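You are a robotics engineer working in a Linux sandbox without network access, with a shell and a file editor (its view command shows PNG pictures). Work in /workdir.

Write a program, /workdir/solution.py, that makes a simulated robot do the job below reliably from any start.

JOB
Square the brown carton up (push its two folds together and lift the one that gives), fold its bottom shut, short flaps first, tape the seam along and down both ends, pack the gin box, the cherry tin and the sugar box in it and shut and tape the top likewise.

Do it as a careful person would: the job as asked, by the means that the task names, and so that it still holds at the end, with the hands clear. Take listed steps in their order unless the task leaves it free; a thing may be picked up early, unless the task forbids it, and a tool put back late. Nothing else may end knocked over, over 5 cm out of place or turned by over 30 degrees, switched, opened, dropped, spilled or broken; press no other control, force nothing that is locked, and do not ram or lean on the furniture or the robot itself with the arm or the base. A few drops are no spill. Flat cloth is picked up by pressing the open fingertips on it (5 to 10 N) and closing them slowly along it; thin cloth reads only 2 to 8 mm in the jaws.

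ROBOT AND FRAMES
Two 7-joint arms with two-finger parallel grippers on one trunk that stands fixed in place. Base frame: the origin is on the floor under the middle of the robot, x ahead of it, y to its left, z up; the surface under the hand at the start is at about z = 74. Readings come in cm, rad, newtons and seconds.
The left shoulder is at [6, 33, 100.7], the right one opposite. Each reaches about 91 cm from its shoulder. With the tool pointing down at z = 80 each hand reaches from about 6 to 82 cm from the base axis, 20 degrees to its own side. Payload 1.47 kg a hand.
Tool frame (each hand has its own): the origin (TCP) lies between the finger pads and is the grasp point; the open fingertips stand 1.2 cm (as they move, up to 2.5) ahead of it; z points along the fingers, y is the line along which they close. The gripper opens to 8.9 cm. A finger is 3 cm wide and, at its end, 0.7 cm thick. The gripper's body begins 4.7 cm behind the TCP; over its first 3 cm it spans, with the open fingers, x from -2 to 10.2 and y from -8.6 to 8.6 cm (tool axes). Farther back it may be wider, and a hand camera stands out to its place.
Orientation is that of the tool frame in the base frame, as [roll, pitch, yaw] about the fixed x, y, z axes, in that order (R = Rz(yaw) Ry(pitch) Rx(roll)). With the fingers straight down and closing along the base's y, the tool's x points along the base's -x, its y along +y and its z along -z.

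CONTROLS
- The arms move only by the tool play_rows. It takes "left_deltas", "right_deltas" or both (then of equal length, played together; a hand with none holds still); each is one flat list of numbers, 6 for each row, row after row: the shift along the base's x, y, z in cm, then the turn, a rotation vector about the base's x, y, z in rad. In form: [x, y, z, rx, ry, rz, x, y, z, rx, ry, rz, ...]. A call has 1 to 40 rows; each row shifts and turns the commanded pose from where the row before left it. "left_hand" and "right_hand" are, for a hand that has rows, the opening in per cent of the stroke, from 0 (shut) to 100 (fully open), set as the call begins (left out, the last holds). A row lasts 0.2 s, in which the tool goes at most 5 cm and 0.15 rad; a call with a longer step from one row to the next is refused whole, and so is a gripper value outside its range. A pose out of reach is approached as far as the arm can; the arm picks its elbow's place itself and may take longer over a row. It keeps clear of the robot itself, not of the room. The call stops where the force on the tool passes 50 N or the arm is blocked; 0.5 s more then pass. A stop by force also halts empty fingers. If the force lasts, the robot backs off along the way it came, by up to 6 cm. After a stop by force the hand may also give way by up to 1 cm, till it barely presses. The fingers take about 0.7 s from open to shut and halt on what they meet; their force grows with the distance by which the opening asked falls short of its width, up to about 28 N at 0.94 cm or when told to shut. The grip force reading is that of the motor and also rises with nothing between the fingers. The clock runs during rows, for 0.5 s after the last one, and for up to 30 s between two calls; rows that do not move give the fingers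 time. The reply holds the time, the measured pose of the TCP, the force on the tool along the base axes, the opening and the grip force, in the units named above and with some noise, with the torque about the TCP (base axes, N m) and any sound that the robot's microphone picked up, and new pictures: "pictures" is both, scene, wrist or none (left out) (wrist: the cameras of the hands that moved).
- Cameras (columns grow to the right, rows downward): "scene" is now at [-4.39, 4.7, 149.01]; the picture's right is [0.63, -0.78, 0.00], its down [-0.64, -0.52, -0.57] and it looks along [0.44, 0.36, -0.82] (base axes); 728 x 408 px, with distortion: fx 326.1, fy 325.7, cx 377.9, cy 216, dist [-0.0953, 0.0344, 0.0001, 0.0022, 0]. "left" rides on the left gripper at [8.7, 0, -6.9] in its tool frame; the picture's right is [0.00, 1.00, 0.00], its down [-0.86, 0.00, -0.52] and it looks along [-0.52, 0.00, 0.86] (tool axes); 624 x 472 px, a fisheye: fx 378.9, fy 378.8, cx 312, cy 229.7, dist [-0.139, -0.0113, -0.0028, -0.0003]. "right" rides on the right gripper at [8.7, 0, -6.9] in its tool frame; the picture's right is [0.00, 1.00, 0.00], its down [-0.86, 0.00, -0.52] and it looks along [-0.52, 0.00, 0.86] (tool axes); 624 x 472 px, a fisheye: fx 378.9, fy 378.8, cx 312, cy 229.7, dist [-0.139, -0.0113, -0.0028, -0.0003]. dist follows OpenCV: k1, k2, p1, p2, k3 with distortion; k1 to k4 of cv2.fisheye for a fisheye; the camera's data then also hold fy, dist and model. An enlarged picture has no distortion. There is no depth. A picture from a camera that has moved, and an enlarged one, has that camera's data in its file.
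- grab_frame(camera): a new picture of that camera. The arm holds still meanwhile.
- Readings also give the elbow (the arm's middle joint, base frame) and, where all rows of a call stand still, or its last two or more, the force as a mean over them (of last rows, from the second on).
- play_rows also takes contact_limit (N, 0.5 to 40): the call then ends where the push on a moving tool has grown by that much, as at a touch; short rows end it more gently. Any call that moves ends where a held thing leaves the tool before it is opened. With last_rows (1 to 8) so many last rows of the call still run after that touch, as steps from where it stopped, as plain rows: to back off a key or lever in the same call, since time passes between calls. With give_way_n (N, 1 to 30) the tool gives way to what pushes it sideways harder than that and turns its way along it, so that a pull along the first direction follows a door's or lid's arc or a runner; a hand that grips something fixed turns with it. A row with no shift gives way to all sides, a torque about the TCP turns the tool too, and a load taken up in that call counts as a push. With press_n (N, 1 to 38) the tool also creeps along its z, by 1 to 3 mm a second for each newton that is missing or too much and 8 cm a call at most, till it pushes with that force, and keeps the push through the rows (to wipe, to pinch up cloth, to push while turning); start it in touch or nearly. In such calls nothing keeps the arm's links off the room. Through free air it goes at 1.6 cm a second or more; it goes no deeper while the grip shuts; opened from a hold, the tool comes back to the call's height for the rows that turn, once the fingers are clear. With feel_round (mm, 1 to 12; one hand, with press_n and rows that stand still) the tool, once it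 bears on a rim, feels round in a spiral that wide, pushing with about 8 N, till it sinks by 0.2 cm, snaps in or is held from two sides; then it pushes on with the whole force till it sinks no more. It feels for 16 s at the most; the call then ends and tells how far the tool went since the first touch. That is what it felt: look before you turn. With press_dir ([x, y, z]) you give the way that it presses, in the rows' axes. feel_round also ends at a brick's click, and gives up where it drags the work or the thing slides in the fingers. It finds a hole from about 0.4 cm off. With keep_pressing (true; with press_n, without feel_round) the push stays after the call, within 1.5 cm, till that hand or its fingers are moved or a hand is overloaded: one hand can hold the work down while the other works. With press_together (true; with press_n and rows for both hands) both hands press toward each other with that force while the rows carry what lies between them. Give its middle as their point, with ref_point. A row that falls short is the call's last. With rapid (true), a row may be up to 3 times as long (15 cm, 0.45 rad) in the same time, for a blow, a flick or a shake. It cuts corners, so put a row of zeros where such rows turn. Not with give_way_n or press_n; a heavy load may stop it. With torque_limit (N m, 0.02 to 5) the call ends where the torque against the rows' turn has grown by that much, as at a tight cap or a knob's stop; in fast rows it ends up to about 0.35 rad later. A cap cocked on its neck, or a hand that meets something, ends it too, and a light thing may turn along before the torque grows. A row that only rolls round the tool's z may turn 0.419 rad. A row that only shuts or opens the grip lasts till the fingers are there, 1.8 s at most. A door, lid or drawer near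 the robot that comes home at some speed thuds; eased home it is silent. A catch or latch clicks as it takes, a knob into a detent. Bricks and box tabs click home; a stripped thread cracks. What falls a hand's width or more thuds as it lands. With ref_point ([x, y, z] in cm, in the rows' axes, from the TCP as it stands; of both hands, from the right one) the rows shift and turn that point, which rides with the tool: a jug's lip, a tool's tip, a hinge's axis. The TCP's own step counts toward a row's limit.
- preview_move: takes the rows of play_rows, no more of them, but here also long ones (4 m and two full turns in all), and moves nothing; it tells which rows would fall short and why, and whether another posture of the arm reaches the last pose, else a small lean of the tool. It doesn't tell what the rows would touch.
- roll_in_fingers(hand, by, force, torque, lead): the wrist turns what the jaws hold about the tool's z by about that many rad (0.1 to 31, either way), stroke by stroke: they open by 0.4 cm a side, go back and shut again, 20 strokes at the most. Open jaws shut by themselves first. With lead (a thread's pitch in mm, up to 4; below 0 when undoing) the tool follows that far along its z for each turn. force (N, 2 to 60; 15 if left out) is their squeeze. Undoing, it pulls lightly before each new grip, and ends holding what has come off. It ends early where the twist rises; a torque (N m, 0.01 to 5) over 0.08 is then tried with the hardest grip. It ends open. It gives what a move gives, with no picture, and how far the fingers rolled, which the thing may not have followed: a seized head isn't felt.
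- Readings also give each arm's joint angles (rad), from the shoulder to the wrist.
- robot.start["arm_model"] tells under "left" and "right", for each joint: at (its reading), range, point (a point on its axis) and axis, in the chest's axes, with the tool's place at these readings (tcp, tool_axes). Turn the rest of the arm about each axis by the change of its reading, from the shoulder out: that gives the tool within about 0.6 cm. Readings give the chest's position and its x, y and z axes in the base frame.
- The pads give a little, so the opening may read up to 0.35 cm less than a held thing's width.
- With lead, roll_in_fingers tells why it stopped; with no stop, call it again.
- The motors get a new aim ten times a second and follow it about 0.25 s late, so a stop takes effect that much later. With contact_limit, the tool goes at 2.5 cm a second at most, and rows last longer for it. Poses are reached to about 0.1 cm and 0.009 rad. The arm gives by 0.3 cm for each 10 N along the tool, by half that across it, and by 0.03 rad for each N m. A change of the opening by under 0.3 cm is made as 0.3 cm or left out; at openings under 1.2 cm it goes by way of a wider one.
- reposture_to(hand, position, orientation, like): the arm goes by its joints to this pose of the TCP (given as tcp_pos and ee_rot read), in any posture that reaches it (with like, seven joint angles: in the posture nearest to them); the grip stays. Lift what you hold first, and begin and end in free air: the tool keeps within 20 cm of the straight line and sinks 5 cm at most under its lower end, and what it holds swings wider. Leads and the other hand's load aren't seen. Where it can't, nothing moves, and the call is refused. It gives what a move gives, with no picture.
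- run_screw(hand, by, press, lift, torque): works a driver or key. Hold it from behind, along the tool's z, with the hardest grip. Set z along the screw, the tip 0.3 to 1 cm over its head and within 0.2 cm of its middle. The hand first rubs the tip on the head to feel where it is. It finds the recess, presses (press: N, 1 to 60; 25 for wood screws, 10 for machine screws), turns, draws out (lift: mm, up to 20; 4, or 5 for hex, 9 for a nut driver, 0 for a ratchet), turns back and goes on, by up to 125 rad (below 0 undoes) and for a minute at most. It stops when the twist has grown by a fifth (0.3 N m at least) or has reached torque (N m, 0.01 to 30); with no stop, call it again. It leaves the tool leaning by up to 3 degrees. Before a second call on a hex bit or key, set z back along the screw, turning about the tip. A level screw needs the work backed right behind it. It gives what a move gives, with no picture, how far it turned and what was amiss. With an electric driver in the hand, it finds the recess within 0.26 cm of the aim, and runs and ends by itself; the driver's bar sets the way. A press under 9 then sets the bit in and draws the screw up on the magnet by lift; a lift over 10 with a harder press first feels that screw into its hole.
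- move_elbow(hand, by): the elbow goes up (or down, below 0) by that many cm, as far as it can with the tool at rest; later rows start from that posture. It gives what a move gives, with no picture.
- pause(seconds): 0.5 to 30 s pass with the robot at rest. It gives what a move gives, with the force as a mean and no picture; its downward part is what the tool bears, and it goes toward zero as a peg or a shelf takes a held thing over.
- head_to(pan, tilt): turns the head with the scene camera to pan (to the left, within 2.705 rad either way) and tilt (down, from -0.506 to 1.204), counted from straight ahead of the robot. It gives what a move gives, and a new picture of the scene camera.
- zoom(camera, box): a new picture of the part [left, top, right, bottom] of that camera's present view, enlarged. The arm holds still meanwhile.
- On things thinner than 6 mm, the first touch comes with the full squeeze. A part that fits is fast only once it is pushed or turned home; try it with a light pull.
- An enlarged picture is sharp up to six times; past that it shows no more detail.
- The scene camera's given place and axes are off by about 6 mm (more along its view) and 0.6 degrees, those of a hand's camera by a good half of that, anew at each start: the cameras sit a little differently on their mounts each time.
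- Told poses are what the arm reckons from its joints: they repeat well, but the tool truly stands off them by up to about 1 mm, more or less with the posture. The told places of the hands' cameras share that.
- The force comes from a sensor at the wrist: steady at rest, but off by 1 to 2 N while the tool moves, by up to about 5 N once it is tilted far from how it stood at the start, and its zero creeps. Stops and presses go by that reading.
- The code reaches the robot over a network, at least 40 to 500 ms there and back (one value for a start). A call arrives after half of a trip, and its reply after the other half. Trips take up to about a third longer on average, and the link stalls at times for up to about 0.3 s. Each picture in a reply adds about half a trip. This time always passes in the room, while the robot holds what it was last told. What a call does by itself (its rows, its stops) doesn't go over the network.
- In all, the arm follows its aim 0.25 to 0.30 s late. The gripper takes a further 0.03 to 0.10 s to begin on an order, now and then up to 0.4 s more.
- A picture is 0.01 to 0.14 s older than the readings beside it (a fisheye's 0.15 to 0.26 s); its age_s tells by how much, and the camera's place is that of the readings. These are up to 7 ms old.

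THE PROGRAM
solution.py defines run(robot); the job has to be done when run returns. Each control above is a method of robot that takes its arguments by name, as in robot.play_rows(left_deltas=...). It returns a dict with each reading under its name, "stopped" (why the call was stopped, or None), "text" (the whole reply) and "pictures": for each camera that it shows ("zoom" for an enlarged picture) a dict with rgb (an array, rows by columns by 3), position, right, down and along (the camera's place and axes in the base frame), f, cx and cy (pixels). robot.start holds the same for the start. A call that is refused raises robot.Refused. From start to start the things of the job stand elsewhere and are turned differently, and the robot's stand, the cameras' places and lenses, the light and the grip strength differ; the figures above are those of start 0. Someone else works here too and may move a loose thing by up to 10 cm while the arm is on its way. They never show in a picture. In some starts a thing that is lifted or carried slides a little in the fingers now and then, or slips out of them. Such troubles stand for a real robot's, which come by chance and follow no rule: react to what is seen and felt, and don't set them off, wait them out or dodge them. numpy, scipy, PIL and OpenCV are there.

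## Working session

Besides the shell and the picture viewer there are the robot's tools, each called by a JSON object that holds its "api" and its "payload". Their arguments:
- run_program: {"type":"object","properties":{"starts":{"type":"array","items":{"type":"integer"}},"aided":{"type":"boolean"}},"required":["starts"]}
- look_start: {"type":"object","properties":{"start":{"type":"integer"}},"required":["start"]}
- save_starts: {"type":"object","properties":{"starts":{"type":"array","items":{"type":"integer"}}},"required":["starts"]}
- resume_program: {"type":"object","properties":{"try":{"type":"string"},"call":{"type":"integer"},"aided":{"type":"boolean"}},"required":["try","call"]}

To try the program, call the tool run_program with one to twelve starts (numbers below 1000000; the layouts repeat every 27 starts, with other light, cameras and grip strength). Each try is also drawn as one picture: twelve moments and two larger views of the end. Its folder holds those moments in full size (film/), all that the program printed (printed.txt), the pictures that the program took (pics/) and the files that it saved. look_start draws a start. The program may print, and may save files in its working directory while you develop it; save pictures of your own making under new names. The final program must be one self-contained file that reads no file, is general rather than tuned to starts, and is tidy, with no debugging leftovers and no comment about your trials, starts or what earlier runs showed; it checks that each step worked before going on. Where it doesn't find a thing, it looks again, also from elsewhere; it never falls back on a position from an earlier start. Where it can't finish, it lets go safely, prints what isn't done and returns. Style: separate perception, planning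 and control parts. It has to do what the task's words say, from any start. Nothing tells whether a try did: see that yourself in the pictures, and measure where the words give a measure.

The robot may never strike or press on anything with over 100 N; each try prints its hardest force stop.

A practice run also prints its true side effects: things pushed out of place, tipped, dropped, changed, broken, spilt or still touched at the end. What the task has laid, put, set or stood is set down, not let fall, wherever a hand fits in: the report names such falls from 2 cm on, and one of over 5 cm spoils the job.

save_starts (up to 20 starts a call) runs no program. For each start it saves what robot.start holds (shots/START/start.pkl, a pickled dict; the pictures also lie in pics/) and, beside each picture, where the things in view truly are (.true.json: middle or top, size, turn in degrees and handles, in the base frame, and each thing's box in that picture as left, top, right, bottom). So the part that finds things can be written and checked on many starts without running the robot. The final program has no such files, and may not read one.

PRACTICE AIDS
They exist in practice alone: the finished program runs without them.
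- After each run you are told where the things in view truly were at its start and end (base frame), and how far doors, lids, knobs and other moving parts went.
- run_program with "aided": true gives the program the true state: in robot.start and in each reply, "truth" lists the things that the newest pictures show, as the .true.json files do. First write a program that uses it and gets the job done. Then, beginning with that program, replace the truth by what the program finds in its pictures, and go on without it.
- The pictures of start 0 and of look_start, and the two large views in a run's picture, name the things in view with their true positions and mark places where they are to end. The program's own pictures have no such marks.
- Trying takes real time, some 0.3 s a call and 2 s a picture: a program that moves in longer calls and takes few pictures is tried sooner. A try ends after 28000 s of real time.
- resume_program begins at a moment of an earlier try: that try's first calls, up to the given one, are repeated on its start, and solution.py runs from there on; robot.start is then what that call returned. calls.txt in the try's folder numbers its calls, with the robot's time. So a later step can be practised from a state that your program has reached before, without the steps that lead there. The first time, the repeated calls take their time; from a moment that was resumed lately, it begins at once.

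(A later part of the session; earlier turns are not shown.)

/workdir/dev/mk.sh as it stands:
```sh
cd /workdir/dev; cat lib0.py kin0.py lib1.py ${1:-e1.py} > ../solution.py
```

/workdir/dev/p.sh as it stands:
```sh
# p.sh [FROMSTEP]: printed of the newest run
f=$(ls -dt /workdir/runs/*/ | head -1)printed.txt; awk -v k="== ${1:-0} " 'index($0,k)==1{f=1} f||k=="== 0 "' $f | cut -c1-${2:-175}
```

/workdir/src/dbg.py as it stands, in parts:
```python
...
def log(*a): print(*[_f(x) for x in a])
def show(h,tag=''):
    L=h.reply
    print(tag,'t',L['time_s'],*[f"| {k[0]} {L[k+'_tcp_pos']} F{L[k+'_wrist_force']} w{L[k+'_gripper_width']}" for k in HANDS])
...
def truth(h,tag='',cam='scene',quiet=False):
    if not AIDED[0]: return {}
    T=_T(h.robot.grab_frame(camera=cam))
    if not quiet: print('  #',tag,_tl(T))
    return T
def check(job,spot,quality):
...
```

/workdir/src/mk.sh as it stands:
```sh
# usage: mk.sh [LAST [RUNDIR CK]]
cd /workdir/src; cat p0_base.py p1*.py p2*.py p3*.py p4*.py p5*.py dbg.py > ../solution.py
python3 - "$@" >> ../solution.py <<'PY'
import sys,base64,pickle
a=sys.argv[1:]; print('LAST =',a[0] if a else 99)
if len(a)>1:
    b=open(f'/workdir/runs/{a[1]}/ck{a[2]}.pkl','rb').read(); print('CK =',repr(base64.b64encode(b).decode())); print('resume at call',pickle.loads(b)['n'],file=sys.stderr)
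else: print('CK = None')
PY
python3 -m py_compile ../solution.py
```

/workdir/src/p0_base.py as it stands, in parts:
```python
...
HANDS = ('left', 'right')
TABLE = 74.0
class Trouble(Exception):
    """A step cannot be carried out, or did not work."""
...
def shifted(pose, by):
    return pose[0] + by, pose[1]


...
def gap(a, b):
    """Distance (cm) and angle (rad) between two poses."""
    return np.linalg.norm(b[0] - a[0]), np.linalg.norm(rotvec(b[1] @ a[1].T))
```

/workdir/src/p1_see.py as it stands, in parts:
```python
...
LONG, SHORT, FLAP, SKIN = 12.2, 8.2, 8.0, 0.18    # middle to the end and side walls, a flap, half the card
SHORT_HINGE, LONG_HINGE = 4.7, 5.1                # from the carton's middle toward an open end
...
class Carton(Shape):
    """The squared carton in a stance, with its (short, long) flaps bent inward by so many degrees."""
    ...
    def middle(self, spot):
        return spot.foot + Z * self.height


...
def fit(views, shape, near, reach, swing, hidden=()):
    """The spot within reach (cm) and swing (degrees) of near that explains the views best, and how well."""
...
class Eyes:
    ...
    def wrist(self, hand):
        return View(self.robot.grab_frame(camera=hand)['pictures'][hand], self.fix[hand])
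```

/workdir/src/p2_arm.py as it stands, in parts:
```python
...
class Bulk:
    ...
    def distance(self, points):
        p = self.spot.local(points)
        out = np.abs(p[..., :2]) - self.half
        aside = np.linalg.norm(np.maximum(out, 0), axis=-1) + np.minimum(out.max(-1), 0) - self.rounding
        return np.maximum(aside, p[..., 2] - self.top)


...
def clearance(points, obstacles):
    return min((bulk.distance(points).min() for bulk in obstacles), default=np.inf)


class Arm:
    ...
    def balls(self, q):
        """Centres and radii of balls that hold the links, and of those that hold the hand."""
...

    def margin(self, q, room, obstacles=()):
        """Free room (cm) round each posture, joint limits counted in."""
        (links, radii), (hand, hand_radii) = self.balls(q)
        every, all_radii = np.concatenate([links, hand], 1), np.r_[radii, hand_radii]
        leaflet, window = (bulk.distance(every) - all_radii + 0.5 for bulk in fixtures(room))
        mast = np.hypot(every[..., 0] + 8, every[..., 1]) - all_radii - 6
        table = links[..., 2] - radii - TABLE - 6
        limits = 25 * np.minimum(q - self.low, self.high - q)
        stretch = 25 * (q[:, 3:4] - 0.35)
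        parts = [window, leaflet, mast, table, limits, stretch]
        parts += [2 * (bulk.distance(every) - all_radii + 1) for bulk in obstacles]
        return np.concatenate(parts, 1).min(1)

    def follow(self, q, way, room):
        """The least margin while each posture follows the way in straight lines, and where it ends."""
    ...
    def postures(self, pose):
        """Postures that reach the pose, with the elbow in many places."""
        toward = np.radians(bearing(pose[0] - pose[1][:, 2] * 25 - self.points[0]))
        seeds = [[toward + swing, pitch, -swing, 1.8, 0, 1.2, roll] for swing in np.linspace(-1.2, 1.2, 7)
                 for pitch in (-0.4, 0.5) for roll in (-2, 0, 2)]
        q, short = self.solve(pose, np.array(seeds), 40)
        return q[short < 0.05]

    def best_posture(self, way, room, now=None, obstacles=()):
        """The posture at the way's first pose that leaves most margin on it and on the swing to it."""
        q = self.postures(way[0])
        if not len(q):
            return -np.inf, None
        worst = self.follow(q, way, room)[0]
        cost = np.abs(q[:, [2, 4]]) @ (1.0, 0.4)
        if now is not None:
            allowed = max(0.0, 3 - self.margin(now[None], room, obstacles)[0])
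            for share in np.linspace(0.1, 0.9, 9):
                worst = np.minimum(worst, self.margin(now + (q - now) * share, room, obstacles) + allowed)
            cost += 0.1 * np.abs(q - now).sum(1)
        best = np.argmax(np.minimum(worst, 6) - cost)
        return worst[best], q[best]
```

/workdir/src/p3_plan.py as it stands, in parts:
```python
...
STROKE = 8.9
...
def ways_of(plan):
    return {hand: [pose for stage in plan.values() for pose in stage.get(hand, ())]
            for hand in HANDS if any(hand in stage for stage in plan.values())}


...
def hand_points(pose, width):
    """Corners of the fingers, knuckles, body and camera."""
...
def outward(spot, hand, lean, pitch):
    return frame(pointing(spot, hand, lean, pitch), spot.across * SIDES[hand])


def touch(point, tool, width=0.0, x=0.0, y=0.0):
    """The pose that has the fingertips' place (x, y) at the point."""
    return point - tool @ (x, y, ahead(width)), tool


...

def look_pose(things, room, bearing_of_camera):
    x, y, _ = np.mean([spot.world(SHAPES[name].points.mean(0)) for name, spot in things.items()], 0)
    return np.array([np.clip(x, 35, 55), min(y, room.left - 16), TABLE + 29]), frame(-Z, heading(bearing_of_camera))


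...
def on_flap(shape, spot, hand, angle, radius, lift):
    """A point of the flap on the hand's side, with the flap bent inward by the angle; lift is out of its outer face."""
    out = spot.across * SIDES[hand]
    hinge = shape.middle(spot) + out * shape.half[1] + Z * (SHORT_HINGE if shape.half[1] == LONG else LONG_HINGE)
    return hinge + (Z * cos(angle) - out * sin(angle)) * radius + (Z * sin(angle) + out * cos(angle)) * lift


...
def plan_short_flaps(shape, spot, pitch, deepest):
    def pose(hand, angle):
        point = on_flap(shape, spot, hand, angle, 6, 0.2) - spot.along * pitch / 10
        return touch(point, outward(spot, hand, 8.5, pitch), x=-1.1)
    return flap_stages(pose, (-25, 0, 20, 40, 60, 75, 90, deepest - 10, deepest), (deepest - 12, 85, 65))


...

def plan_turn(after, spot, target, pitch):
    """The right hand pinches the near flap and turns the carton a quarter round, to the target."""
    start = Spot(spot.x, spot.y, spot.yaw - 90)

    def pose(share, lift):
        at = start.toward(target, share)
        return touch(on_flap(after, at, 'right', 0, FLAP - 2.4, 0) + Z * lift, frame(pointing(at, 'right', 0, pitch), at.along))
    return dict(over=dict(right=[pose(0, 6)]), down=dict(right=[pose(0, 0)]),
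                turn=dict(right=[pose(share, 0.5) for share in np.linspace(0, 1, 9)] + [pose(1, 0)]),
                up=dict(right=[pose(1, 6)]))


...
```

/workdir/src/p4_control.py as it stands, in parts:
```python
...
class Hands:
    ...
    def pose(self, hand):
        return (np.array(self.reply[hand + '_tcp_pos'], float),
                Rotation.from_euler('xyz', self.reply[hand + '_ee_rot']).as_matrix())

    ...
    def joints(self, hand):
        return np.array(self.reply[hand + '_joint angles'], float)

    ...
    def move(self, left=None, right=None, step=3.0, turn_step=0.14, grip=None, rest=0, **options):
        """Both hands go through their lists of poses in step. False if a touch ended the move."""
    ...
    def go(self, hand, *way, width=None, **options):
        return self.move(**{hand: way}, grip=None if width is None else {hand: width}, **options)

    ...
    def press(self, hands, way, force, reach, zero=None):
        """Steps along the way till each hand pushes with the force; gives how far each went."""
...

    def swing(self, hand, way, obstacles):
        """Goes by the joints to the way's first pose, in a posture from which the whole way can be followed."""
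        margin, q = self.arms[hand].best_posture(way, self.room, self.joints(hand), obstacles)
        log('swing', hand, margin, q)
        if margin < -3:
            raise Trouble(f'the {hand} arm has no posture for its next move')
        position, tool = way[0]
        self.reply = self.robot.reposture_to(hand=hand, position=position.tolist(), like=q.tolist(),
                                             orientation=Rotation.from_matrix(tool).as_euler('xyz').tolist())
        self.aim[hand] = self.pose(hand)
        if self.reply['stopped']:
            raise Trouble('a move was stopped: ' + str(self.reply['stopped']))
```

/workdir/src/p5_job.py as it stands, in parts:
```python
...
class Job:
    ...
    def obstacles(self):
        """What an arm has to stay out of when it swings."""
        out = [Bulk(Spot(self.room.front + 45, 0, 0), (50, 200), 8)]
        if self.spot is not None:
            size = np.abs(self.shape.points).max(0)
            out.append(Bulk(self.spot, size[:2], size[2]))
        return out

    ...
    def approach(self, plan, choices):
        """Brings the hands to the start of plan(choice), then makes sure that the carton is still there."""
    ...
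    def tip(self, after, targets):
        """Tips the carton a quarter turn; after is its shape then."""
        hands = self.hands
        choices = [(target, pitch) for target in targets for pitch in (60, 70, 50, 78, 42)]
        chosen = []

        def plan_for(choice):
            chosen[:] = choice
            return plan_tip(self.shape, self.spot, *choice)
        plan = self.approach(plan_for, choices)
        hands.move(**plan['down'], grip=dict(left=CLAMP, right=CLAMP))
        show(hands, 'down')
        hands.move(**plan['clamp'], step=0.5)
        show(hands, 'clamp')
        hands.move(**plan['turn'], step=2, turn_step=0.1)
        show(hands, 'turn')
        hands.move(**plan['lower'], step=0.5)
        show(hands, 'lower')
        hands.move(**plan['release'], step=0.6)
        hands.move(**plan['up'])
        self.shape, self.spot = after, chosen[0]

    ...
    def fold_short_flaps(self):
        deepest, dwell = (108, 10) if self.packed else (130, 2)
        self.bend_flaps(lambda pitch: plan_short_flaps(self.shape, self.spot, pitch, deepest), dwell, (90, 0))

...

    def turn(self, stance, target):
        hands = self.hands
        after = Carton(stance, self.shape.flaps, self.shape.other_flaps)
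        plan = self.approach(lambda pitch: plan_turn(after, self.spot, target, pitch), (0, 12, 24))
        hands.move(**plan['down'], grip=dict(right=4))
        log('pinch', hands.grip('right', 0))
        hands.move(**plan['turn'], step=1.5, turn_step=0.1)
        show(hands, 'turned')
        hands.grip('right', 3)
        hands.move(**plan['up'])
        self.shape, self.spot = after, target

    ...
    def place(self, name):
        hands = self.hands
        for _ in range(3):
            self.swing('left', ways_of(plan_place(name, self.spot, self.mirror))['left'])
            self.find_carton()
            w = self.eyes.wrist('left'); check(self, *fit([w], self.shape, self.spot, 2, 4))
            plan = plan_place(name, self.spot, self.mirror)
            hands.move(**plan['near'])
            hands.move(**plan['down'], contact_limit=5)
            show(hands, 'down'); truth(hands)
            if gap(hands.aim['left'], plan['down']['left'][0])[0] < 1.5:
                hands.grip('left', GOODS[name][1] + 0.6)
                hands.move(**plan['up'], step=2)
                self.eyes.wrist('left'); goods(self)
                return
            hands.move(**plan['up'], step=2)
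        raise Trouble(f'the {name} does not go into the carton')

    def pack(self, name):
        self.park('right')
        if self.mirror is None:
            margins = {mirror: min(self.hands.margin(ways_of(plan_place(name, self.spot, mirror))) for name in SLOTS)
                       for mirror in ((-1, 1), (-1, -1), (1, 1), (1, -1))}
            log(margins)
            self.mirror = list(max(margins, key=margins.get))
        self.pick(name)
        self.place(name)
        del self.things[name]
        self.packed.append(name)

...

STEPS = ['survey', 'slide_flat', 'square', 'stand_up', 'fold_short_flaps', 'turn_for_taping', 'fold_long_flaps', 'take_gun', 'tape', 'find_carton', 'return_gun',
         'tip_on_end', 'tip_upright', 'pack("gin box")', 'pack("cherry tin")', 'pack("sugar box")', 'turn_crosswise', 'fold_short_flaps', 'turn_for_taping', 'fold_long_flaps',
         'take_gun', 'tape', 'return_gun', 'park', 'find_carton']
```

View /workdir/pics/a.png

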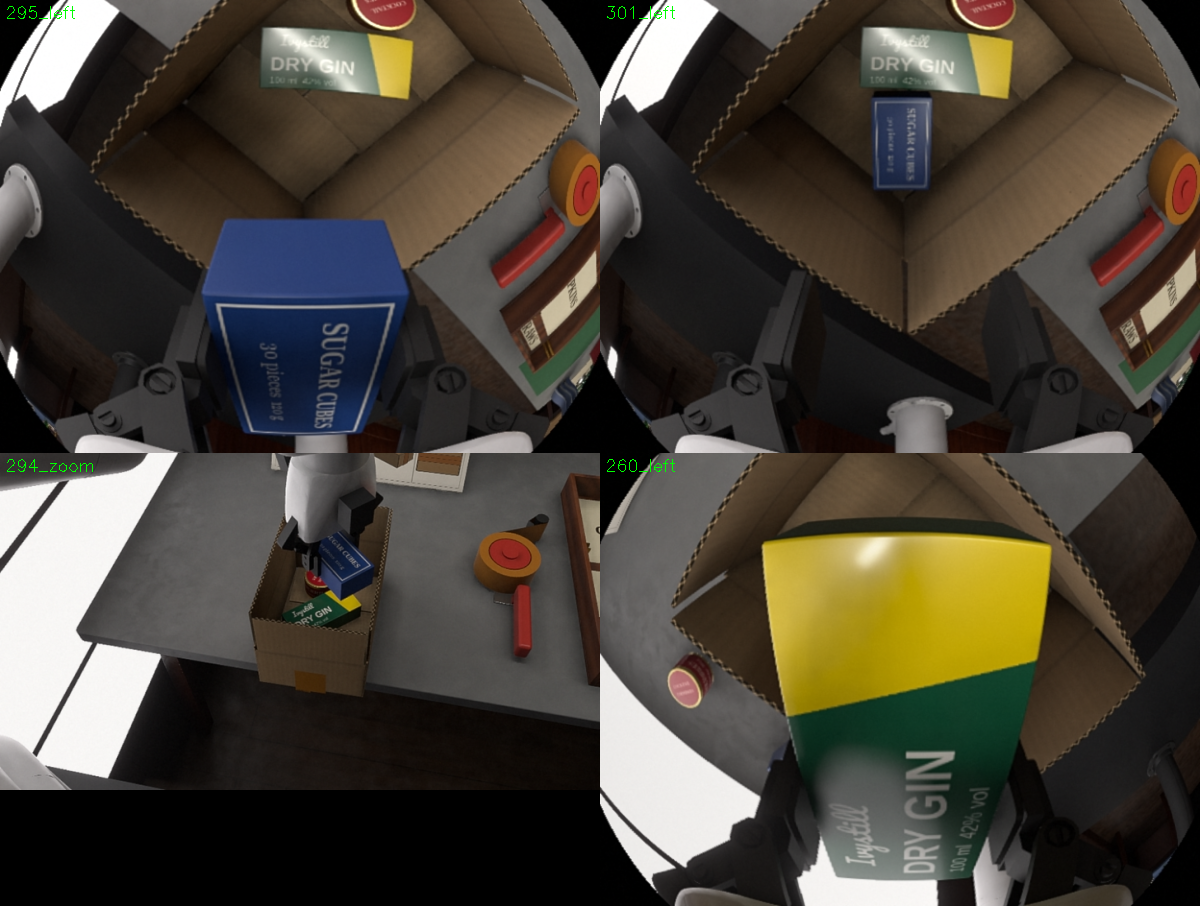

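```bash
cd /workdir && cat > dev/ed.py <<'E'
def sub(p,a,b,cnt=1):
    s=open(p).read(); assert a in s,(p,a); open(p,'w').write(s.replace(a,b,cnt))
def cut(p,a,b,new):
    s=open(p).read(); i=s.index(a); j=s.index(b,i) if b else len(s); open(p,'w').write(s[:i]+new+s[j:])
P0,P1,P2,P3,P4,P5,D=['/workdir/src/'+n for n in ('p0_base.py','p1_see.py','p2_arm.py','p3_plan.py','p4_control.py','p5_job.py','dbg.py')]
E
python3 - <<'E'
exec(open('/workdir/dev/ed.py').read())
cut(P2,"    def best_posture(",None,'''    def best_posture(self, way, room, now=None, obstacles=()):
        """The posture at the way's first pose that leaves most room: on the way, and on the swing to it from now."""
        q = self.postures(way[0])
        if not len(q):
            return -99.0, -99.0, None
        on_way = self.follow(q, way, room)[0]
        on_swing, cost = np.full(len(q), np.inf), np.abs(q[:, [2, 4]]) @ (1.0, 0.4)
        if now is not None:
            allowed = max(0.0, 3 - self.margin(now[None], room)[0])
            for share in np.linspace(0.06, 0.94, 15):
                passing = now + (q - now) * share
                on_swing = np.minimum.reduce([on_swing, self.margin(passing, room) + allowed,
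                                              self.clearance(passing, obstacles)])
            cost += 0.1 * np.abs(q - now).sum(1)
        best = np.argmax(np.minimum(np.minimum(on_way, on_swing), 6) - cost)
        return on_way[best], on_swing[best], q[best]


''')
sub(P2,"    def margin(self, q, room, obstacles=()):",'''    def clearance(self, q, obstacles):
        """Free room (cm) between each posture and the obstacles."""
        return np.min([(bulk.distance(centres) - radii).min(1) for centres, radii in self.balls(q) for bulk in obstacles], 0)

    def margin(self, q, room):''')
sub(P2,"        parts += [2 * (bulk.distance(every) - all_radii + 1) for bulk in obstacles]\n","")
sub(P2,"        parts = [window, leaflet, mast, table, limits, stretch]\n        return np.concatenate(parts, 1).min(1)","        return np.concatenate([window, leaflet, mast, table, limits, stretch], 1).min(1)")
sub(P3,"def look_pose(",'''def raised(pose, rise, top):
    """The pose raised by up to rise, toward having the fingers at the height top, and drawn in if it is far out."""
    by = np.clip(top - hand_points(pose, 4)[:, 2].min(), 0, rise)
    return shifted(pose, (Z - X * np.interp(pose[0][0], (48, 58), (0, 0.4))) * by)


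def plan_swing(arm, pose, now, way, room, obstacles):
    """From where and to where the arm swings to get to the way, and in which posture: straight there
    if that is clear of the obstacles, else higher up. Also gives the least room that this leaves."""
    top, options = TABLE + max(bulk.top for bulk in obstacles) + 6, []
    for rise in (0, 8, 16):
        start, end = raised(pose, rise, top), raised(way[0], rise, top)
        on_rise, q = arm.follow(now[None], [pose, start], room)
        on_way, on_swing, posture = arm.best_posture([end] + way, room, q[0], obstacles)
        lost = max(0.0, min(arm.margin(now[None], room)[0], 1) - on_rise[0])
        options.append((min(on_way + 1, on_swing - lost), start, end, posture))
        if options[-1][0] > min(2.0, on_way):
            break
    return max(options, key=lambda option: option[0])


def look_pose(''')
cut(P4,"    def swing(self",None,'''    def swing(self, hand, way, obstacles):
        """Goes by the joints to the way's first pose, in a posture from which the whole way can be followed."""
        margin, start, end, q = plan_swing(self.arms[hand], self.aim[hand], self.joints(hand), way, self.room, obstacles)
        log('swing', hand, margin, q, 'rise', start[0][2] - self.aim[hand][0][2], end[0][2] - way[0][0][2])
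        if margin < -3:
            raise Trouble(f'the {hand} arm has no posture for its next move')
        if gap(start, self.aim[hand])[0] > 0.1:
            self.go(hand, start, step=4)
        self.reply = self.robot.reposture_to(hand=hand, position=end[0].tolist(), like=q.tolist(),
                                             orientation=Rotation.from_matrix(end[1]).as_euler('xyz').tolist())
        self.aim[hand] = self.pose(hand)
        if self.reply['stopped']:
            raise Trouble('a move was stopped: ' + str(self.reply['stopped']))
        if gap(end, way[0])[0] > 0.1:
            self.go(hand, way[0], step=4)


''')
sub(P5,"(50, 200), 8)]","(50, 200), 6)]")
sub(P5,"            w = self.eyes.wrist('left'); check(self, *fit([w], self.shape, self.spot, 2, 4))\n","")
sub(P5,"            show(hands, 'down'); truth(hands)\n","            show(hands, 'down')\n")
sub(P5,"log(margins)","log(np.array(list(margins.values())))")
E
sh src/mk.sh 99 044_start20 15
```

```text
resume at call 253
```

{"api": "resume_program", "payload": {"try": "runs/044_start20", "call": 253, "aided": true}}

```text
start 20: the program ran to its end; ended at 549 s after 36 calls; force stops 1, the hardest at 61 N; side effects: kit carton back top is still touched; kit carton front top is still touched; picture: runs/045_start20/film.png
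truly, at the start (base frame, cm): brown carton middle [56.8, 16.0, 74.2], turned -90.0 degrees; gin box middle [68.8, 40.5, 75.7], turned -85.0 degrees; brown carton inside top [52.3, 16.0, 82.3], turned -90.0 degrees; cherry tin middle [59.5, 36.7, 76.0], turned -126.0 degrees; sugar box middle [41.7, 36.4, 75.7], turned 83.0 degrees; brown carton back wall middle [56.8, 0.0, 75.1], turned to 178.0 degrees (shut 90.0, open 0.0); brown carton back bottom flap middle [47.7, 0.0, 75.1], turned to 0.0 degrees (shut 90.0, open 0.0); brown carton back top flap middle [65.9, 0.0, 75.1], turned to 0.0 degrees (shut 90.0, open 0.0); red tape gun middle [61.7, -21.8, 76.9], turned -2.0 degrees; brown carton front bottom flap middle [47.7, 16.0, 74.2], turned to 0.0 degrees (shut 90.0, open 0.0); brown carton left wall middle [56.8, 20.0, 74.8], turned to 2.0 degrees (shut 90.0, open 0.0); brown carton left bottom flap middle [48.1, 20.0, 74.8], turned to 0.0 degrees (shut 90.0, open 0.0); brown carton front top flap middle [65.9, 16.0, 74.2], turned to 0.0 degrees (shut 90.0, open 0.0); brown carton left top flap middle [65.5, 20.0, 74.8], turned to 0.0 degrees (shut 90.0, open 0.0)
truly, at the end (base frame, cm): brown carton middle [50.3, 14.3, 79.2], turned 4.0 degrees; gin box middle [50.3, 5.3, 76.4], turned 138.0 degrees; brown carton inside top [50.9, 6.1, 74.8], turned 4.0 degrees; cherry tin middle [43.6, 2.8, 76.7], turned -16.0 degrees; sugar box middle [57.6, 9.3, 76.5], turned 48.0 degrees; brown carton back top flap middle [51.4, -1.5, 88.3], turned to 7.8 degrees (shut 90.0, open 0.0); brown carton front top flap middle [50.3, 13.7, 88.3], turned to 7.7 degrees (shut 90.0, open 0.0); brown carton back wall middle [51.4, -2.0, 79.2], turned to 90.1 degrees (shut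 90.0, open 0.0); brown carton left top flap middle [42.6, 5.5, 85.2], turned to 71.3 degrees (shut 90.0, open 0.0); brown carton right top flap middle [59.2, 6.7, 85.2], turned to 71.5 degrees (shut 90.0, open 0.0); brown carton back bottom flap middle [51.2, 2.0, 74.2], turned to 90.0 degrees (shut 90.0, open 0.0); brown carton front bottom flap middle [50.6, 10.2, 74.2], turned to 90.0 degrees (shut 90.0, open 0.0); brown carton left wall middle [38.7, 5.3, 79.2], turned to 89.9 degrees (shut 90.0, open 0.0); brown carton right wall middle [63.0, 6.9, 79.2], turned to 89.9 degrees (shut 90.0, open 0.0); brown carton left bottom flap middle [42.8, 5.6, 74.5], turned to 89.7 degrees (shut 90.0, open 0.0); brown carton right bottom flap middle [59.0, 6.7, 74.5], turned to 89.7 degrees (shut 90.0, open 0.0)
truly, parts that move: brown carton back wall turns from 90 (shut) to 0 (open) degrees: 178 at the start, 90.1 to 178 on the way, 90.1 at the end; brown carton back bottom flap turns from 90 (shut) to 0 (open) degrees: 0 at the start, 0 to 90.2 on the way, 90 at the end; brown carton back top flap turns from 90 (shut) to 0 (open) degrees: 0 at the start, 0 to 7.8 on the way, 7.8 at the end; brown carton front bottom flap turns from 90 (shut) to 0 (open) degrees: 0 at the start, 0 to 90.2 on the way, 90 at the end; brown carton left wall turns from 90 (shut) to 0 (open) degrees: 2 at the start, 2 to 89.9 on the way, 89.9 at the end; brown carton left bottom flap turns from 90 (shut) to 0 (open) degrees: 0 at the start, 0 to 89.9 on the way, 89.7 at the end; brown carton front top flap turns from 90 (shut) to 0 (open) degrees: 0 at the start, 0 to 7.8 on the way, 7.7 at the end; brown carton left top flap turns from 90 (shut) to 0 (open) degrees: 0 at the start, 0 to 118.4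 on the way, 71.3 at the end
ight 5.82 [ 0.47 -0.1  -0.03  2.05  0.14  1.13  1.95] rise 2.75 4.38
carton (46.5 5.5 0.0) -> (47.0 5.4 -2.3) 0.92 err -0.01 0.03 z79.2 yaw 0.8 bB=90 bW=92 fB=90 lB=90 lW=88 rB=90 rW=88 
bent t 501.8 | l [47.49, 13.18, 85.0] F[-1.0, -0.1, 5.4] w0.0 | r [46.88, -2.21, 84.91] F[-0.2, -0.7, 5.1] w0.0
  #  bB=90 bW=92 fB=90 lB=90 lT=117 lW=88 rB=90 rT=118 rW=88 | ([55.2, 5.3, 79.2], -93.0, 90)
== done 17 fold_short_flaps call 272 sim 515.7 real 44
== 18 turn_for_taping
choose [5.12]
choose [14.51]
swing left 7.4 [ 0.06 -0.94  0.    2.18  0.    1.9  -0.21] rise 6.02 0.0
swing right 5.87 [ 0.91  0.11 -0.04  1.8   0.    1.24  2.47] rise 6.02 2.35
carton (47.0 5.4 -2.3) -> (47.2 5.3 -2.9) 0.98 err 0.15 -0.09 z79.2 yaw 0.1 bB=90 bW=92 fB=90 lB=90 lT=71 lW=88 rB=90 rT=71 rW=88 
pinch 0.36
turned t 534.4 | l [23.02, 32.03, 116.02] F[-0.9, 0.4, 0.3] w0.0 | r [50.24, -2.26, 92.45] F[0.2, -2.1, -2.1] w0.36
== done 18 turn_for_taping call 283 sim 537.8 real 28
== 19 fold_long_flaps
choose [8.85]
swing left 4.14 [ 0.08 -0.09  0.02  2.18  0.57  1.06  1.41] rise 0.0 0.0
swing right 4.14 [ 2.07 -0.26 -1.62  2.1   0.25  0.85  1.82] rise 0.0 0.0
carton (50.0 6.0 1.2) -> (50.0 6.0 1.6) 0.88 err 0.02 0.14 z79.2 yaw 0.4 bB=90 bW=92 fB=90 lB=90 lT=71 lW=88 rB=90 rT=71 rW=88 
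STOP stopped in row 11 (right hand): the force on the tool passed its limit at 61 N (the readings are from after the stop); the commanded pose is now the measured one
Traceback (most recent call last):
  File "solution.py", line 1215, in fold_long_flaps
    self.bend_flaps(lambda pitch: plan_long_flaps(self.shape, self.spot, pitch, (-18, 0, 15, 30, 45, 61.9, 75, 90, 98),
    ~~~~~~~~~~~~~~~^^^^^^^^^^^^^^^^^^^^^^^^^^^^^^^^^^^^^^^^^^^^^^^^^^^^^^^^^^^^^^^^^^^^^^^^^^^^^^^^^^^^^^^^^^^^^^^^^^^^
  File "solution.py", line 1202, in bend_flaps
    hands.move(**plan['bend'], step=0.9)
    ~~~~~~~~~~^^^^^^^^^^^^^^^^^^^^^^^^^^
  File "solution.py", line 980, in move
    raise Trouble('a move was stopped: ' + str(self.reply['stopped'] or 'out of reach'))
<run_path>.Trouble: a move was stopped: stopped in row 11 (right hand): the force on the tool passed its limit at 61 N (the readings are from after the stop); the commanded pose is now the measured one
  # FAILED bB=90 bT=8 bW=90 fB=90 fT=8 lB=90 lT=71 lW=90 rB=90 rT=72 rW=90 | ([50.3, 14.3, 79.2], 4.0, 90)
```

```bash
cd /workdir
cat > src/p5z.py <<'E'
def exp(self):
    hands=self.hands
    plan=self.approach(lambda pitch: plan_short_flaps(self.shape, self.spot, pitch, 115),(0,5,10))
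    hands.move(**plan['down'], grip=dict(left=0, right=0))
    hands.move(**plan['bend'], step=0.9)
    for dwell in (0,15,25,25):
        show(hands,'bent'); truth(hands)
        if dwell: hands.robot.pause(seconds=dwell); show(hands,'held'); log(hands.robot.last['left_wrist_force'])
        hands.move(**plan['back'], step=1.5); truth(hands,f'after {dwell}')
        if dwell==15: hands.robot.pause(seconds=8); truth(hands,'8 s later')
        hands.move(**{h:plan['back'][h][::-1]+plan['bend'][h][-1:] for h in HANDS}, step=0.9)
    hands.move(**plan['back'], step=1.5); hands.move(**plan['up']); hands.robot.pause(seconds=15); truth(hands,'end')
Job.exp=exp; STEPS[17]='exp'
E
sh src/mk.sh 17 045_start20 16; sh dev/p.sh 16 150 | head -12
```

```text
== 16 turn_crosswise
choose [12.99]
swing left 6.1 [ 0.06 -0.94  0.    2.18  0.    1.9  -0.21] rise 0.0 0.0
swing right 5.19 [ 1.01  0.14 -0.04  1.83  0.01  1.17  2.53] rise 0.0 0.0
carton (47.3 9.5 0.1) -> (47.3 9.5 -0.1) 0.93 err -0.24 0.06 z79.2 yaw 0.8 bB=90 bW=92 fB=90 lB=90 lW=88 rB=90 rW=88 
pinch 0.36
turned t 483.3 | l [23.01, 32.01, 115.99] F[-0.5, 0.3, 0.1] w5.64 | r [46.6, -6.73, 92.0] F[0.8, -1.5, -1.0] w0.36
== done 16 turn_crosswise call 261 sim 486.5 real 21
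== 17 fold_short_flaps
choose [9.08]
swing left 3.26 [ 0.09 -0.18  0.1   2.25  0.19  1.05  1.67] rise 0.0 0.0
swing right 5.82 [ 0.47 -0.1  -0.03  2.05  0.14  1.13  1.95] rise 2.75 4.38resume at call 261
```

{"api": "resume_program", "payload": {"try": "runs/045_start20", "call": 261, "aided": true}}

```text
start 20: the program ran to its end; ended at 618 s after 32 calls; force stops 0; side effects: none; picture: runs/046_start20/film.png
truly, at the start (base frame, cm): brown carton middle [56.8, 16.0, 74.2], turned -90.0 degrees; gin box middle [68.8, 40.5, 75.7], turned -85.0 degrees; brown carton inside top [52.3, 16.0, 82.3], turned -90.0 degrees; cherry tin middle [59.5, 36.7, 76.0], turned -126.0 degrees; sugar box middle [41.7, 36.4, 75.7], turned 83.0 degrees; brown carton back wall middle [56.8, 0.0, 75.1], turned to 178.0 degrees (shut 90.0, open 0.0); brown carton back bottom flap middle [47.7, 0.0, 75.1], turned to 0.0 degrees (shut 90.0, open 0.0); brown carton back top flap middle [65.9, 0.0, 75.1], turned to 0.0 degrees (shut 90.0, open 0.0); red tape gun middle [61.7, -21.8, 76.9], turned -2.0 degrees; brown carton front bottom flap middle [47.7, 16.0, 74.2], turned to 0.0 degrees (shut 90.0, open 0.0); brown carton left wall middle [56.8, 20.0, 74.8], turned to 2.0 degrees (shut 90.0, open 0.0); brown carton left bottom flap middle [48.1, 20.0, 74.8], turned to 0.0 degrees (shut 90.0, open 0.0); brown carton front top flap middle [65.9, 16.0, 74.2], turned to 0.0 degrees (shut 90.0, open 0.0); brown carton left top flap middle [65.5, 20.0, 74.8], turned to 0.0 degrees (shut 90.0, open 0.0)
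truly, at the end (base frame, cm): brown carton middle [55.2, 5.3, 79.2], turned -93.0 degrees; gin box middle [46.2, 6.0, 76.4], turned 40.0 degrees; brown carton inside top [47.1, 5.7, 74.8], turned -93.0 degrees; cherry tin middle [44.8, 13.0, 76.7], turned -111.0 degrees; sugar box middle [49.2, -1.5, 76.5], turned -47.0 degrees; brown carton left top flap middle [47.6, 13.6, 84.8], turned to 77.9 degrees (shut 90.0, open 0.0); brown carton right top flap middle [46.5, -2.8, 84.7], turned to 79.1 degrees (shut 90.0, open 0.0); brown carton back top flap middle [38.9, 5.5, 88.4], turned to 0.2 degrees (shut 90.0, open 0.0); brown carton front top flap middle [55.2, 5.3, 88.4], turned to 0.6 degrees (shut 90.0, open 0.0); brown carton left wall middle [47.7, 17.6, 79.2], turned to 87.8 degrees (shut 90.0, open 0.0); brown carton right wall middle [46.4, -6.8, 79.2], turned to 87.8 degrees (shut 90.0, open 0.0); brown carton back wall middle [38.8, 5.5, 79.2], turned to 92.2 degrees (shut 90.0, open 0.0); brown carton right bottom flap middle [46.5, -2.7, 74.5], turned to 89.7 degrees (shut 90.0, open 0.0); brown carton left bottom flap middle [47.6, 13.5, 74.5], turned to 89.7 degrees (shut 90.0, open 0.0); brown carton back bottom flap middle [42.9, 5.3, 74.2], turned to 90.0 degrees (shut 90.0, open 0.0); brown carton front bottom flap middle [51.2, 5.5, 74.2], turned to 90.0 degrees (shut 90.0, open 0.0)
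truly, parts that move: brown carton back wall turns from 90 (shut) to 0 (open) degrees: 178 at the start, 92.1 to 178 on the way, 92.2 at the end; brown carton back bottom flap turns from 90 (shut) to 0 (open) degrees: 0 at the start, 0 to 90.1 on the way, 90 at the end; brown carton back top flap turns from 90 (shut) to 0 (open) degrees: 0 at the start, 0 to 0.2 on the way, 0.2 at the end; brown carton front bottom flap turns from 90 (shut) to 0 (open) degrees: 0 at the start, 0 to 90.1 on the way, 90 at the end; brown carton left wall turns from 90 (shut) to 0 (open) degrees: 2 at the start, 2 to 87.9 on the way, 87.8 at the end; brown carton left bottom flap turns from 90 (shut) to 0 (open) degrees: 0 at the start, 0 to 89.8 on the way, 89.7 at the end; brown carton front top flap turns from 90 (shut) to 0 (open) degrees: 0 at the start, 0 to 0.7 on the way, 0.6 at the end; brown carton left top flap turns from 90 (shut) to 0 (open) degrees: 0 at the start, 0 to 128.9 on the way, 77.9 at the end
== 17 exp
choose [9.08]
swing left 3.26 [ 0.09 -0.18  0.1   2.25  0.19  1.05  1.67] rise 0.0 0.0
swing right 5.82 [ 0.47 -0.1  -0.03  2.05  0.14  1.13  1.95] rise 2.75 4.38
carton (46.5 5.5 0.0) -> (47.0 5.4 -2.3) 0.92 err -0.04 0.04 z79.2 yaw 0.7 bB=90 bW=92 fB=90 lB=90 lW=88 rB=90 rW=88 
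bent t 501.8 | l [47.44, 13.37, 84.24] F[-0.1, -0.8, 5.0] w0.0 | r [46.8, -2.43, 84.32] F[0.9, 0.1, 4.7] w0.0
  #  bB=90 bW=92 fB=90 lB=90 lT=129 lW=88 rB=90 rT=127 rW=88 | ([55.2, 5.3, 79.2], -93.0, 90)
  # after 0 bB=90 bW=92 fB=90 lB=90 lT=68 lW=88 rB=90 rT=67 rW=88 | ([55.2, 5.3, 79.2], -93.0, 90)
bent t 507.0 | l [47.42, 13.37, 84.25] F[-0.9, -0.9, 6.1] w0.0 | r [46.79, -2.55, 84.21] F[0.6, 0.5, 4.1] w0.0
  #  bB=90 bW=92 fB=90 lB=90 lT=129 lW=88 rB=90 rT=130 rW=88 | ([55.2, 5.3, 79.2], -93.0, 90)
held t 507.0 | l [47.42, 13.37, 84.25] F[-0.9, -0.9, 6.1] w0.0 | r [46.79, -2.55, 84.21] F[0.6, 0.5, 4.1] w0.0
[-0.9, -1.0, 5.9]
  # after 15 bB=90 bW=92 fB=90 lB=90 lT=78 lW=88 rB=90 rT=79 rW=88 | ([55.2, 5.3, 79.2], -93.0, 90)
  # 8 s later bB=90 bW=92 fB=90 lB=90 lT=78 lW=88 rB=90 rT=79 rW=88 | ([55.2, 5.3, 79.2], -93.0, 90)
bent t 537.0 | l [47.43, 13.43, 84.28] F[-1.6, -0.9, 7.2] w0.0 | r [46.78, -2.52, 84.14] F[0.5, 0.2, 3.7] w0.0
  #  bB=90 bW=92 fB=90 lB=90 lT=129 lW=88 rB=90 rT=130 rW=88 | ([55.2, 5.3, 79.2], -93.0, 90)
held t 537.0 | l [47.43, 13.43, 84.28] F[-1.6, -0.9, 7.2] w0.0 | r [46.78, -2.52, 84.14] F[0.5, 0.2, 3.7] w0.0
[-1.3, -1.1, 6.8]
  # after 25 bB=90 bW=92 fB=90 lB=90 lT=78 lW=88 rB=90 rT=79 rW=88 | ([55.2, 5.3, 79.2], -93.0, 90)
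bent t 568.0 | l [47.44, 13.42, 84.26] F[-1.6, -1.4, 6.8] w0.0 | r [46.74, -2.5, 84.09] F[0.8, 0.4, 3.7] w0.0
  #  bB=90 bW=92 fB=90 lB=90 lT=129 lW=88 rB=90 rT=131 rW=88 | ([55.2, 5.3, 79.2], -93.0, 90)
held t 568.0 | l [47.44, 13.42, 84.26] F[-1.6, -1.4, 6.8] w0.0 | r [46.74, -2.5, 84.09] F[0.8, 0.4, 3.7] w0.0
[-1.6, -1.4, 6.9]
  # after 25 bB=90 bW=92 fB=90 lB=90 lT=78 lW=88 rB=90 rT=79 rW=88 | ([55.2, 5.3, 79.2], -93.0, 90)
  # end bB=90 bW=92 fB=90 lB=90 lT=78 lW=88 rB=90 rT=79 rW=88 | ([55.2, 5.3, 79.2], -93.0, 90)
== done 17 exp call 293 sim 602.1 real 173
```

```bash
cd /workdir && rm src/p5z.py
python3 - <<'E'
exec(open('/workdir/dev/ed.py').read())
sub(P3,"def plan_turn(",'''def plan_pin(shape, spot):
    """The open left hand spans the gap between the short flaps and holds both down."""
    def stage(*heights):
        return dict(left=[touch(shape.middle(spot) + spot.across * 3.5 + Z * (SHORT_HINGE + height),
                                outward(spot, 'left', 12, 0), STROKE, x=1.45) for height in heights])
    return dict(over=stage(12), near=stage(3), down=stage(-0.6), up=stage(12))


def plan_long_flap(shape, spot, hand, pitch, sink=0.0):
    """One hand takes a long flap round by its edge. It bears down on it, by sink, so that the carton cannot slide."""
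    def pose(angle, height=0.0):
        tool = outward(spot, hand, np.interp(angle, (0, 62), (10, 28)), pitch)
        radius, place = (FLAP, 0) if angle < 62 else (6.5, 1.45)
        point = on_flap(shape, spot, hand, angle, radius, SKIN) - spot.along * 7
        return touch(point + Z * (height - sink * np.interp(angle, (15, 60), (1, 0))), tool, x=place)
    return dict(over={hand: [pose(0, 4)]}, down={hand: [pose(0, 0.2)]},
                bend={hand: [pose(angle) for angle in (10, 20, 30, 40, 50, 60, 75, 91)]},
                back={hand: [pose(75), pose(60, 0.3), pose(45, 0.8)]}, up={hand: [pose(45, 6)]})


def plan_turn(''')
sub(P5,"(108, 10) if self.packed else (130, 2)","(112, 4) if self.packed else (130, 4)")
sub(P5,"    def turn(self, stance",'''    def fold_long_flap(self, hand, pin):
        hands, pitches = self.hands, []

        def plan_for(pitch):
            pitches.append(pitch)
            plan = plan_long_flap(self.shape, self.spot, hand, pitch)
            return {**plan, 'pin': ways_of(plan_pin(self.shape, self.spot))} if pin else plan
        plan = self.approach(plan_for, (12, 20, 4))
        held = plan_pin(self.shape, self.spot)
        if pin:
            hands.move(**held['near'], grip=dict(left=STROKE))
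            hands.move(**held['down'], step=0.6)
            show(hands, 'pinned'); truth(hands)
        hands.move(**plan['down'], step=1.5, grip={hand: 0})
        gone = hands.press([hand], -Z, 11, 1.2)[hand]
        show(hands, f'bears {gone}')
        plan = plan_long_flap(self.shape, self.spot, hand, pitches[-1], gone - 0.2)
        for pose in plan['bend'][hand]:
            ok = hands.go(hand, pose, step=0.8, contact_limit=20)
            show(hands, 'arc')
            if not ok:
                raise Trouble('a long flap is jammed')
        truth(hands)
        hands.robot.pause(seconds=2)
        hands.move(**plan['back'], step=1.5)
        hands.move(**plan['up'])
        if pin:
            hands.move(**held['up'])
        truth(hands)

    def fold_top_long_flaps(self):
        self.fold_long_flap('right', True)
        self.fold_long_flap('left', False)
        self.shape = Carton(self.shape.stance, (90, 49), self.shape.other_flaps)

    def turn(self, stance''')
sub(P5,"'turn_for_taping', 'fold_long_flaps',\n         'take_gun'","'turn_for_taping', 'fold_top_long_flaps',\n         'take_gun'")
E
sh src/mk.sh 19 045_start20 16
```

```text
resume at call 261
```

{"api": "resume_program", "payload": {"try": "runs/045_start20", "call": 261, "aided": true}}

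```text
start 20: the program ran to its end; ended at 597 s after 68 calls; force stops 0; side effects: none; picture: runs/047_start20/film.png
truly, at the start (base frame, cm): brown carton middle [56.8, 16.0, 74.2], turned -90.0 degrees; gin box middle [68.8, 40.5, 75.7], turned -85.0 degrees; brown carton inside top [52.3, 16.0, 82.3], turned -90.0 degrees; cherry tin middle [59.5, 36.7, 76.0], turned -126.0 degrees; sugar box middle [41.7, 36.4, 75.7], turned 83.0 degrees; brown carton back wall middle [56.8, 0.0, 75.1], turned to 178.0 degrees (shut 90.0, open 0.0); brown carton back bottom flap middle [47.7, 0.0, 75.1], turned to 0.0 degrees (shut 90.0, open 0.0); brown carton back top flap middle [65.9, 0.0, 75.1], turned to 0.0 degrees (shut 90.0, open 0.0); red tape gun middle [61.7, -21.8, 76.9], turned -2.0 degrees; brown carton front bottom flap middle [47.7, 16.0, 74.2], turned to 0.0 degrees (shut 90.0, open 0.0); brown carton left wall middle [56.8, 20.0, 74.8], turned to 2.0 degrees (shut 90.0, open 0.0); brown carton left bottom flap middle [48.1, 20.0, 74.8], turned to 0.0 degrees (shut 90.0, open 0.0); brown carton front top flap middle [65.9, 16.0, 74.2], turned to 0.0 degrees (shut 90.0, open 0.0); brown carton left top flap middle [65.5, 20.0, 74.8], turned to 0.0 degrees (shut 90.0, open 0.0)
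truly, at the end (base frame, cm): brown carton middle [49.7, 13.9, 79.2], turned 1.0 degrees; gin box middle [49.5, 4.9, 76.4], turned 135.0 degrees; brown carton inside top [49.9, 5.7, 74.8], turned 1.0 degrees; cherry tin middle [42.7, 2.9, 76.7], turned -17.0 degrees; sugar box middle [56.9, 8.5, 76.5], turned 46.0 degrees; brown carton front top flap middle [49.7, 10.8, 87.0], turned to 49.3 degrees (shut 90.0, open 0.0); brown carton left top flap middle [41.9, 5.6, 84.0], turned to 88.2 degrees (shut 90.0, open 0.0); brown carton back top flap middle [50.4, 0.6, 87.0], turned to 48.3 degrees (shut 90.0, open 0.0); brown carton left wall middle [37.9, 5.4, 79.2], turned to 88.6 degrees (shut 90.0, open 0.0); brown carton right top flap middle [58.2, 5.8, 84.0], turned to 88.1 degrees (shut 90.0, open 0.0); brown carton back wall middle [50.4, -2.5, 79.2], turned to 91.4 degrees (shut 90.0, open 0.0); brown carton left bottom flap middle [41.9, 5.6, 74.5], turned to 89.7 degrees (shut 90.0, open 0.0); brown carton front bottom flap middle [49.8, 9.8, 74.2], turned to 90.0 degrees (shut 90.0, open 0.0); brown carton right wall middle [62.2, 6.0, 79.2], turned to 88.6 degrees (shut 90.0, open 0.0); brown carton right bottom flap middle [58.2, 5.8, 74.5], turned to 89.7 degrees (shut 90.0, open 0.0); red tape gun middle [62.0, -21.7, 76.9], turned -2.0 degrees
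truly, parts that move: brown carton back wall turns from 90 (shut) to 0 (open) degrees: 178 at the start, 91.4 to 178 on the way, 91.4 at the end; brown carton back bottom flap turns from 90 (shut) to 0 (open) degrees: 0 at the start, 0 to 90 on the way, 90 at the end; brown carton back top flap turns from 90 (shut) to 0 (open) degrees: 0 at the start, 0 to 88.3 on the way, 48.3 at the end; brown carton front bottom flap turns from 90 (shut) to 0 (open) degrees: 0 at the start, 0 to 90.1 on the way, 90 at the end; brown carton left wall turns from 90 (shut) to 0 (open) degrees: 2 at the start, 2 to 88.6 on the way, 88.6 at the end; brown carton left bottom flap turns from 90 (shut) to 0 (open) degrees: 0 at the start, 0 to 89.8 on the way, 89.7 at the end; brown carton front top flap turns from 90 (shut) to 0 (open) degrees: 0 at the start, 0 to 88.9 on the way, 49.3 at the end; brown carton left top flap turns from 90 (shut) to 0 (open) degrees: 0 at the start, 0 to 125.6 on the way, 88.2 at the end
] w8.89 | r [42.63, -0.73, 94.21] F[-3.1, -3.5, 8.6] w0.0
arc t 552.1 | l [49.99, 7.98, 85.0] F[-0.7, -0.1, 1.7] w8.89 | r [42.62, 0.48, 93.62] F[-2.3, -2.9, 7.0] w0.0
arc t 553.4 | l [49.99, 7.98, 85.0] F[-1.0, -0.3, 1.8] w8.89 | r [42.61, 1.45, 92.86] F[-0.9, -2.7, 5.5] w0.0
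arc t 554.7 | l [49.99, 7.97, 85.0] F[-1.0, -0.4, 1.9] w8.89 | r [42.64, 2.33, 91.89] F[-0.3, -2.9, 4.1] w0.0
arc t 556.0 | l [49.99, 7.97, 85.0] F[-0.8, -0.6, 1.7] w8.89 | r [42.66, 3.02, 90.78] F[0.2, -3.3, 3.8] w0.0
arc t 557.7 | l [49.99, 7.97, 85.0] F[-1.0, -0.8, 1.8] w8.89 | r [42.62, 3.75, 89.33] F[2.8, -1.5, 4.5] w0.0
arc t 559.2 | l [49.99, 7.97, 85.0] F[-1.2, -0.9, 2.0] w8.89 | r [42.63, 4.09, 87.49] F[1.6, -1.1, 4.5] w0.0
  #  bB=90 bT=88 bW=92 fB=90 lB=90 lT=95 lW=88 rB=90 rT=94 rW=88 | ([49.5, 14.0, 79.2], 1.0, 90)
  #  bB=90 bT=48 bW=92 fB=90 lB=90 lT=85 lW=88 rB=90 rT=89 rW=88 | ([49.5, 14.0, 79.2], 1.0, 90)
choose [6.33]
swing right 4.75 [ 1.39 -1.21 -0.37  2.12 -0.42  2.16  0.75] rise 0.0 0.0
swing left 2.73 [ 0.39 -0.41  0.05  2.46  0.12  0.83  1.93] rise 0.0 0.0
carton (50.0 5.7 0.4) -> (50.3 6.6 3.6) 0.86 err 0.30 0.79 z79.2 yaw 2.5 bB=90 bT=48 bW=92 fB=90 lB=90 lT=85 lW=88 rB=90 rT=89 rW=88 
bears 0.807142857142857 t 579.2 | l [42.24, 14.9, 94.59] F[-4.6, 0.1, 10.8] w0.0 | r [22.99, -32.94, 116.06] F[0.2, -0.4, -0.3] w0.0
arc t 580.5 | l [42.3, 13.81, 94.47] F[-3.3, 3.6, 10.5] w0.0 | r [22.99, -32.93, 116.06] F[0.1, -0.6, -0.5] w0.0
arc t 581.9 | l [42.43, 12.58, 94.12] F[-2.9, 3.9, 9.6] w0.0 | r [22.99, -32.93, 116.06] F[0.2, -0.5, -0.4] w0.0
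arc t 583.2 | l [42.53, 11.42, 93.57] F[-2.0, 2.5, 7.7] w0.0 | r [23.0, -32.94, 116.05] F[0.2, -0.6, -0.5] w0.0
arc t 584.5 | l [42.58, 10.33, 92.76] F[-1.1, 2.0, 6.4] w0.0 | r [23.0, -32.93, 116.06] F[0.2, -0.3, -0.4] w0.0
arc t 585.8 | l [42.62, 9.43, 91.79] F[-1.6, 3.2, 4.4] w0.0 | r [23.01, -32.92, 116.06] F[0.3, -0.8, -0.2] w0.0
arc t 587.1 | l [42.64, 8.71, 90.74] F[-2.1, 1.7, 4.2] w0.0 | r [23.01, -32.93, 116.05] F[0.3, -0.7, -0.4] w0.0
arc t 588.6 | l [42.64, 7.96, 89.23] F[-0.5, 0.1, 6.2] w0.0 | r [23.01, -32.93, 116.06] F[0.3, -0.6, -0.2] w0.0
arc t 590.1 | l [42.64, 7.65, 87.42] F[1.0, -1.0, 5.4] w0.0 | r [23.01, -32.94, 116.05] F[0.0, -0.6, -0.3] w0.0
  #  bB=90 bT=48 bW=91 fB=90 fT=89 lB=90 lT=90 lW=89 rB=90 rT=90 rW=89 | ([49.7, 13.9, 79.2], 1.0, 90)
  #  bB=90 bT=48 bW=91 fB=90 fT=49 lB=90 lT=88 lW=89 rB=90 rT=88 rW=89 | ([49.7, 13.9, 79.2], 1.0, 90)
== done 19 fold_top_long_flaps call 329 sim 596.9 real 118
```

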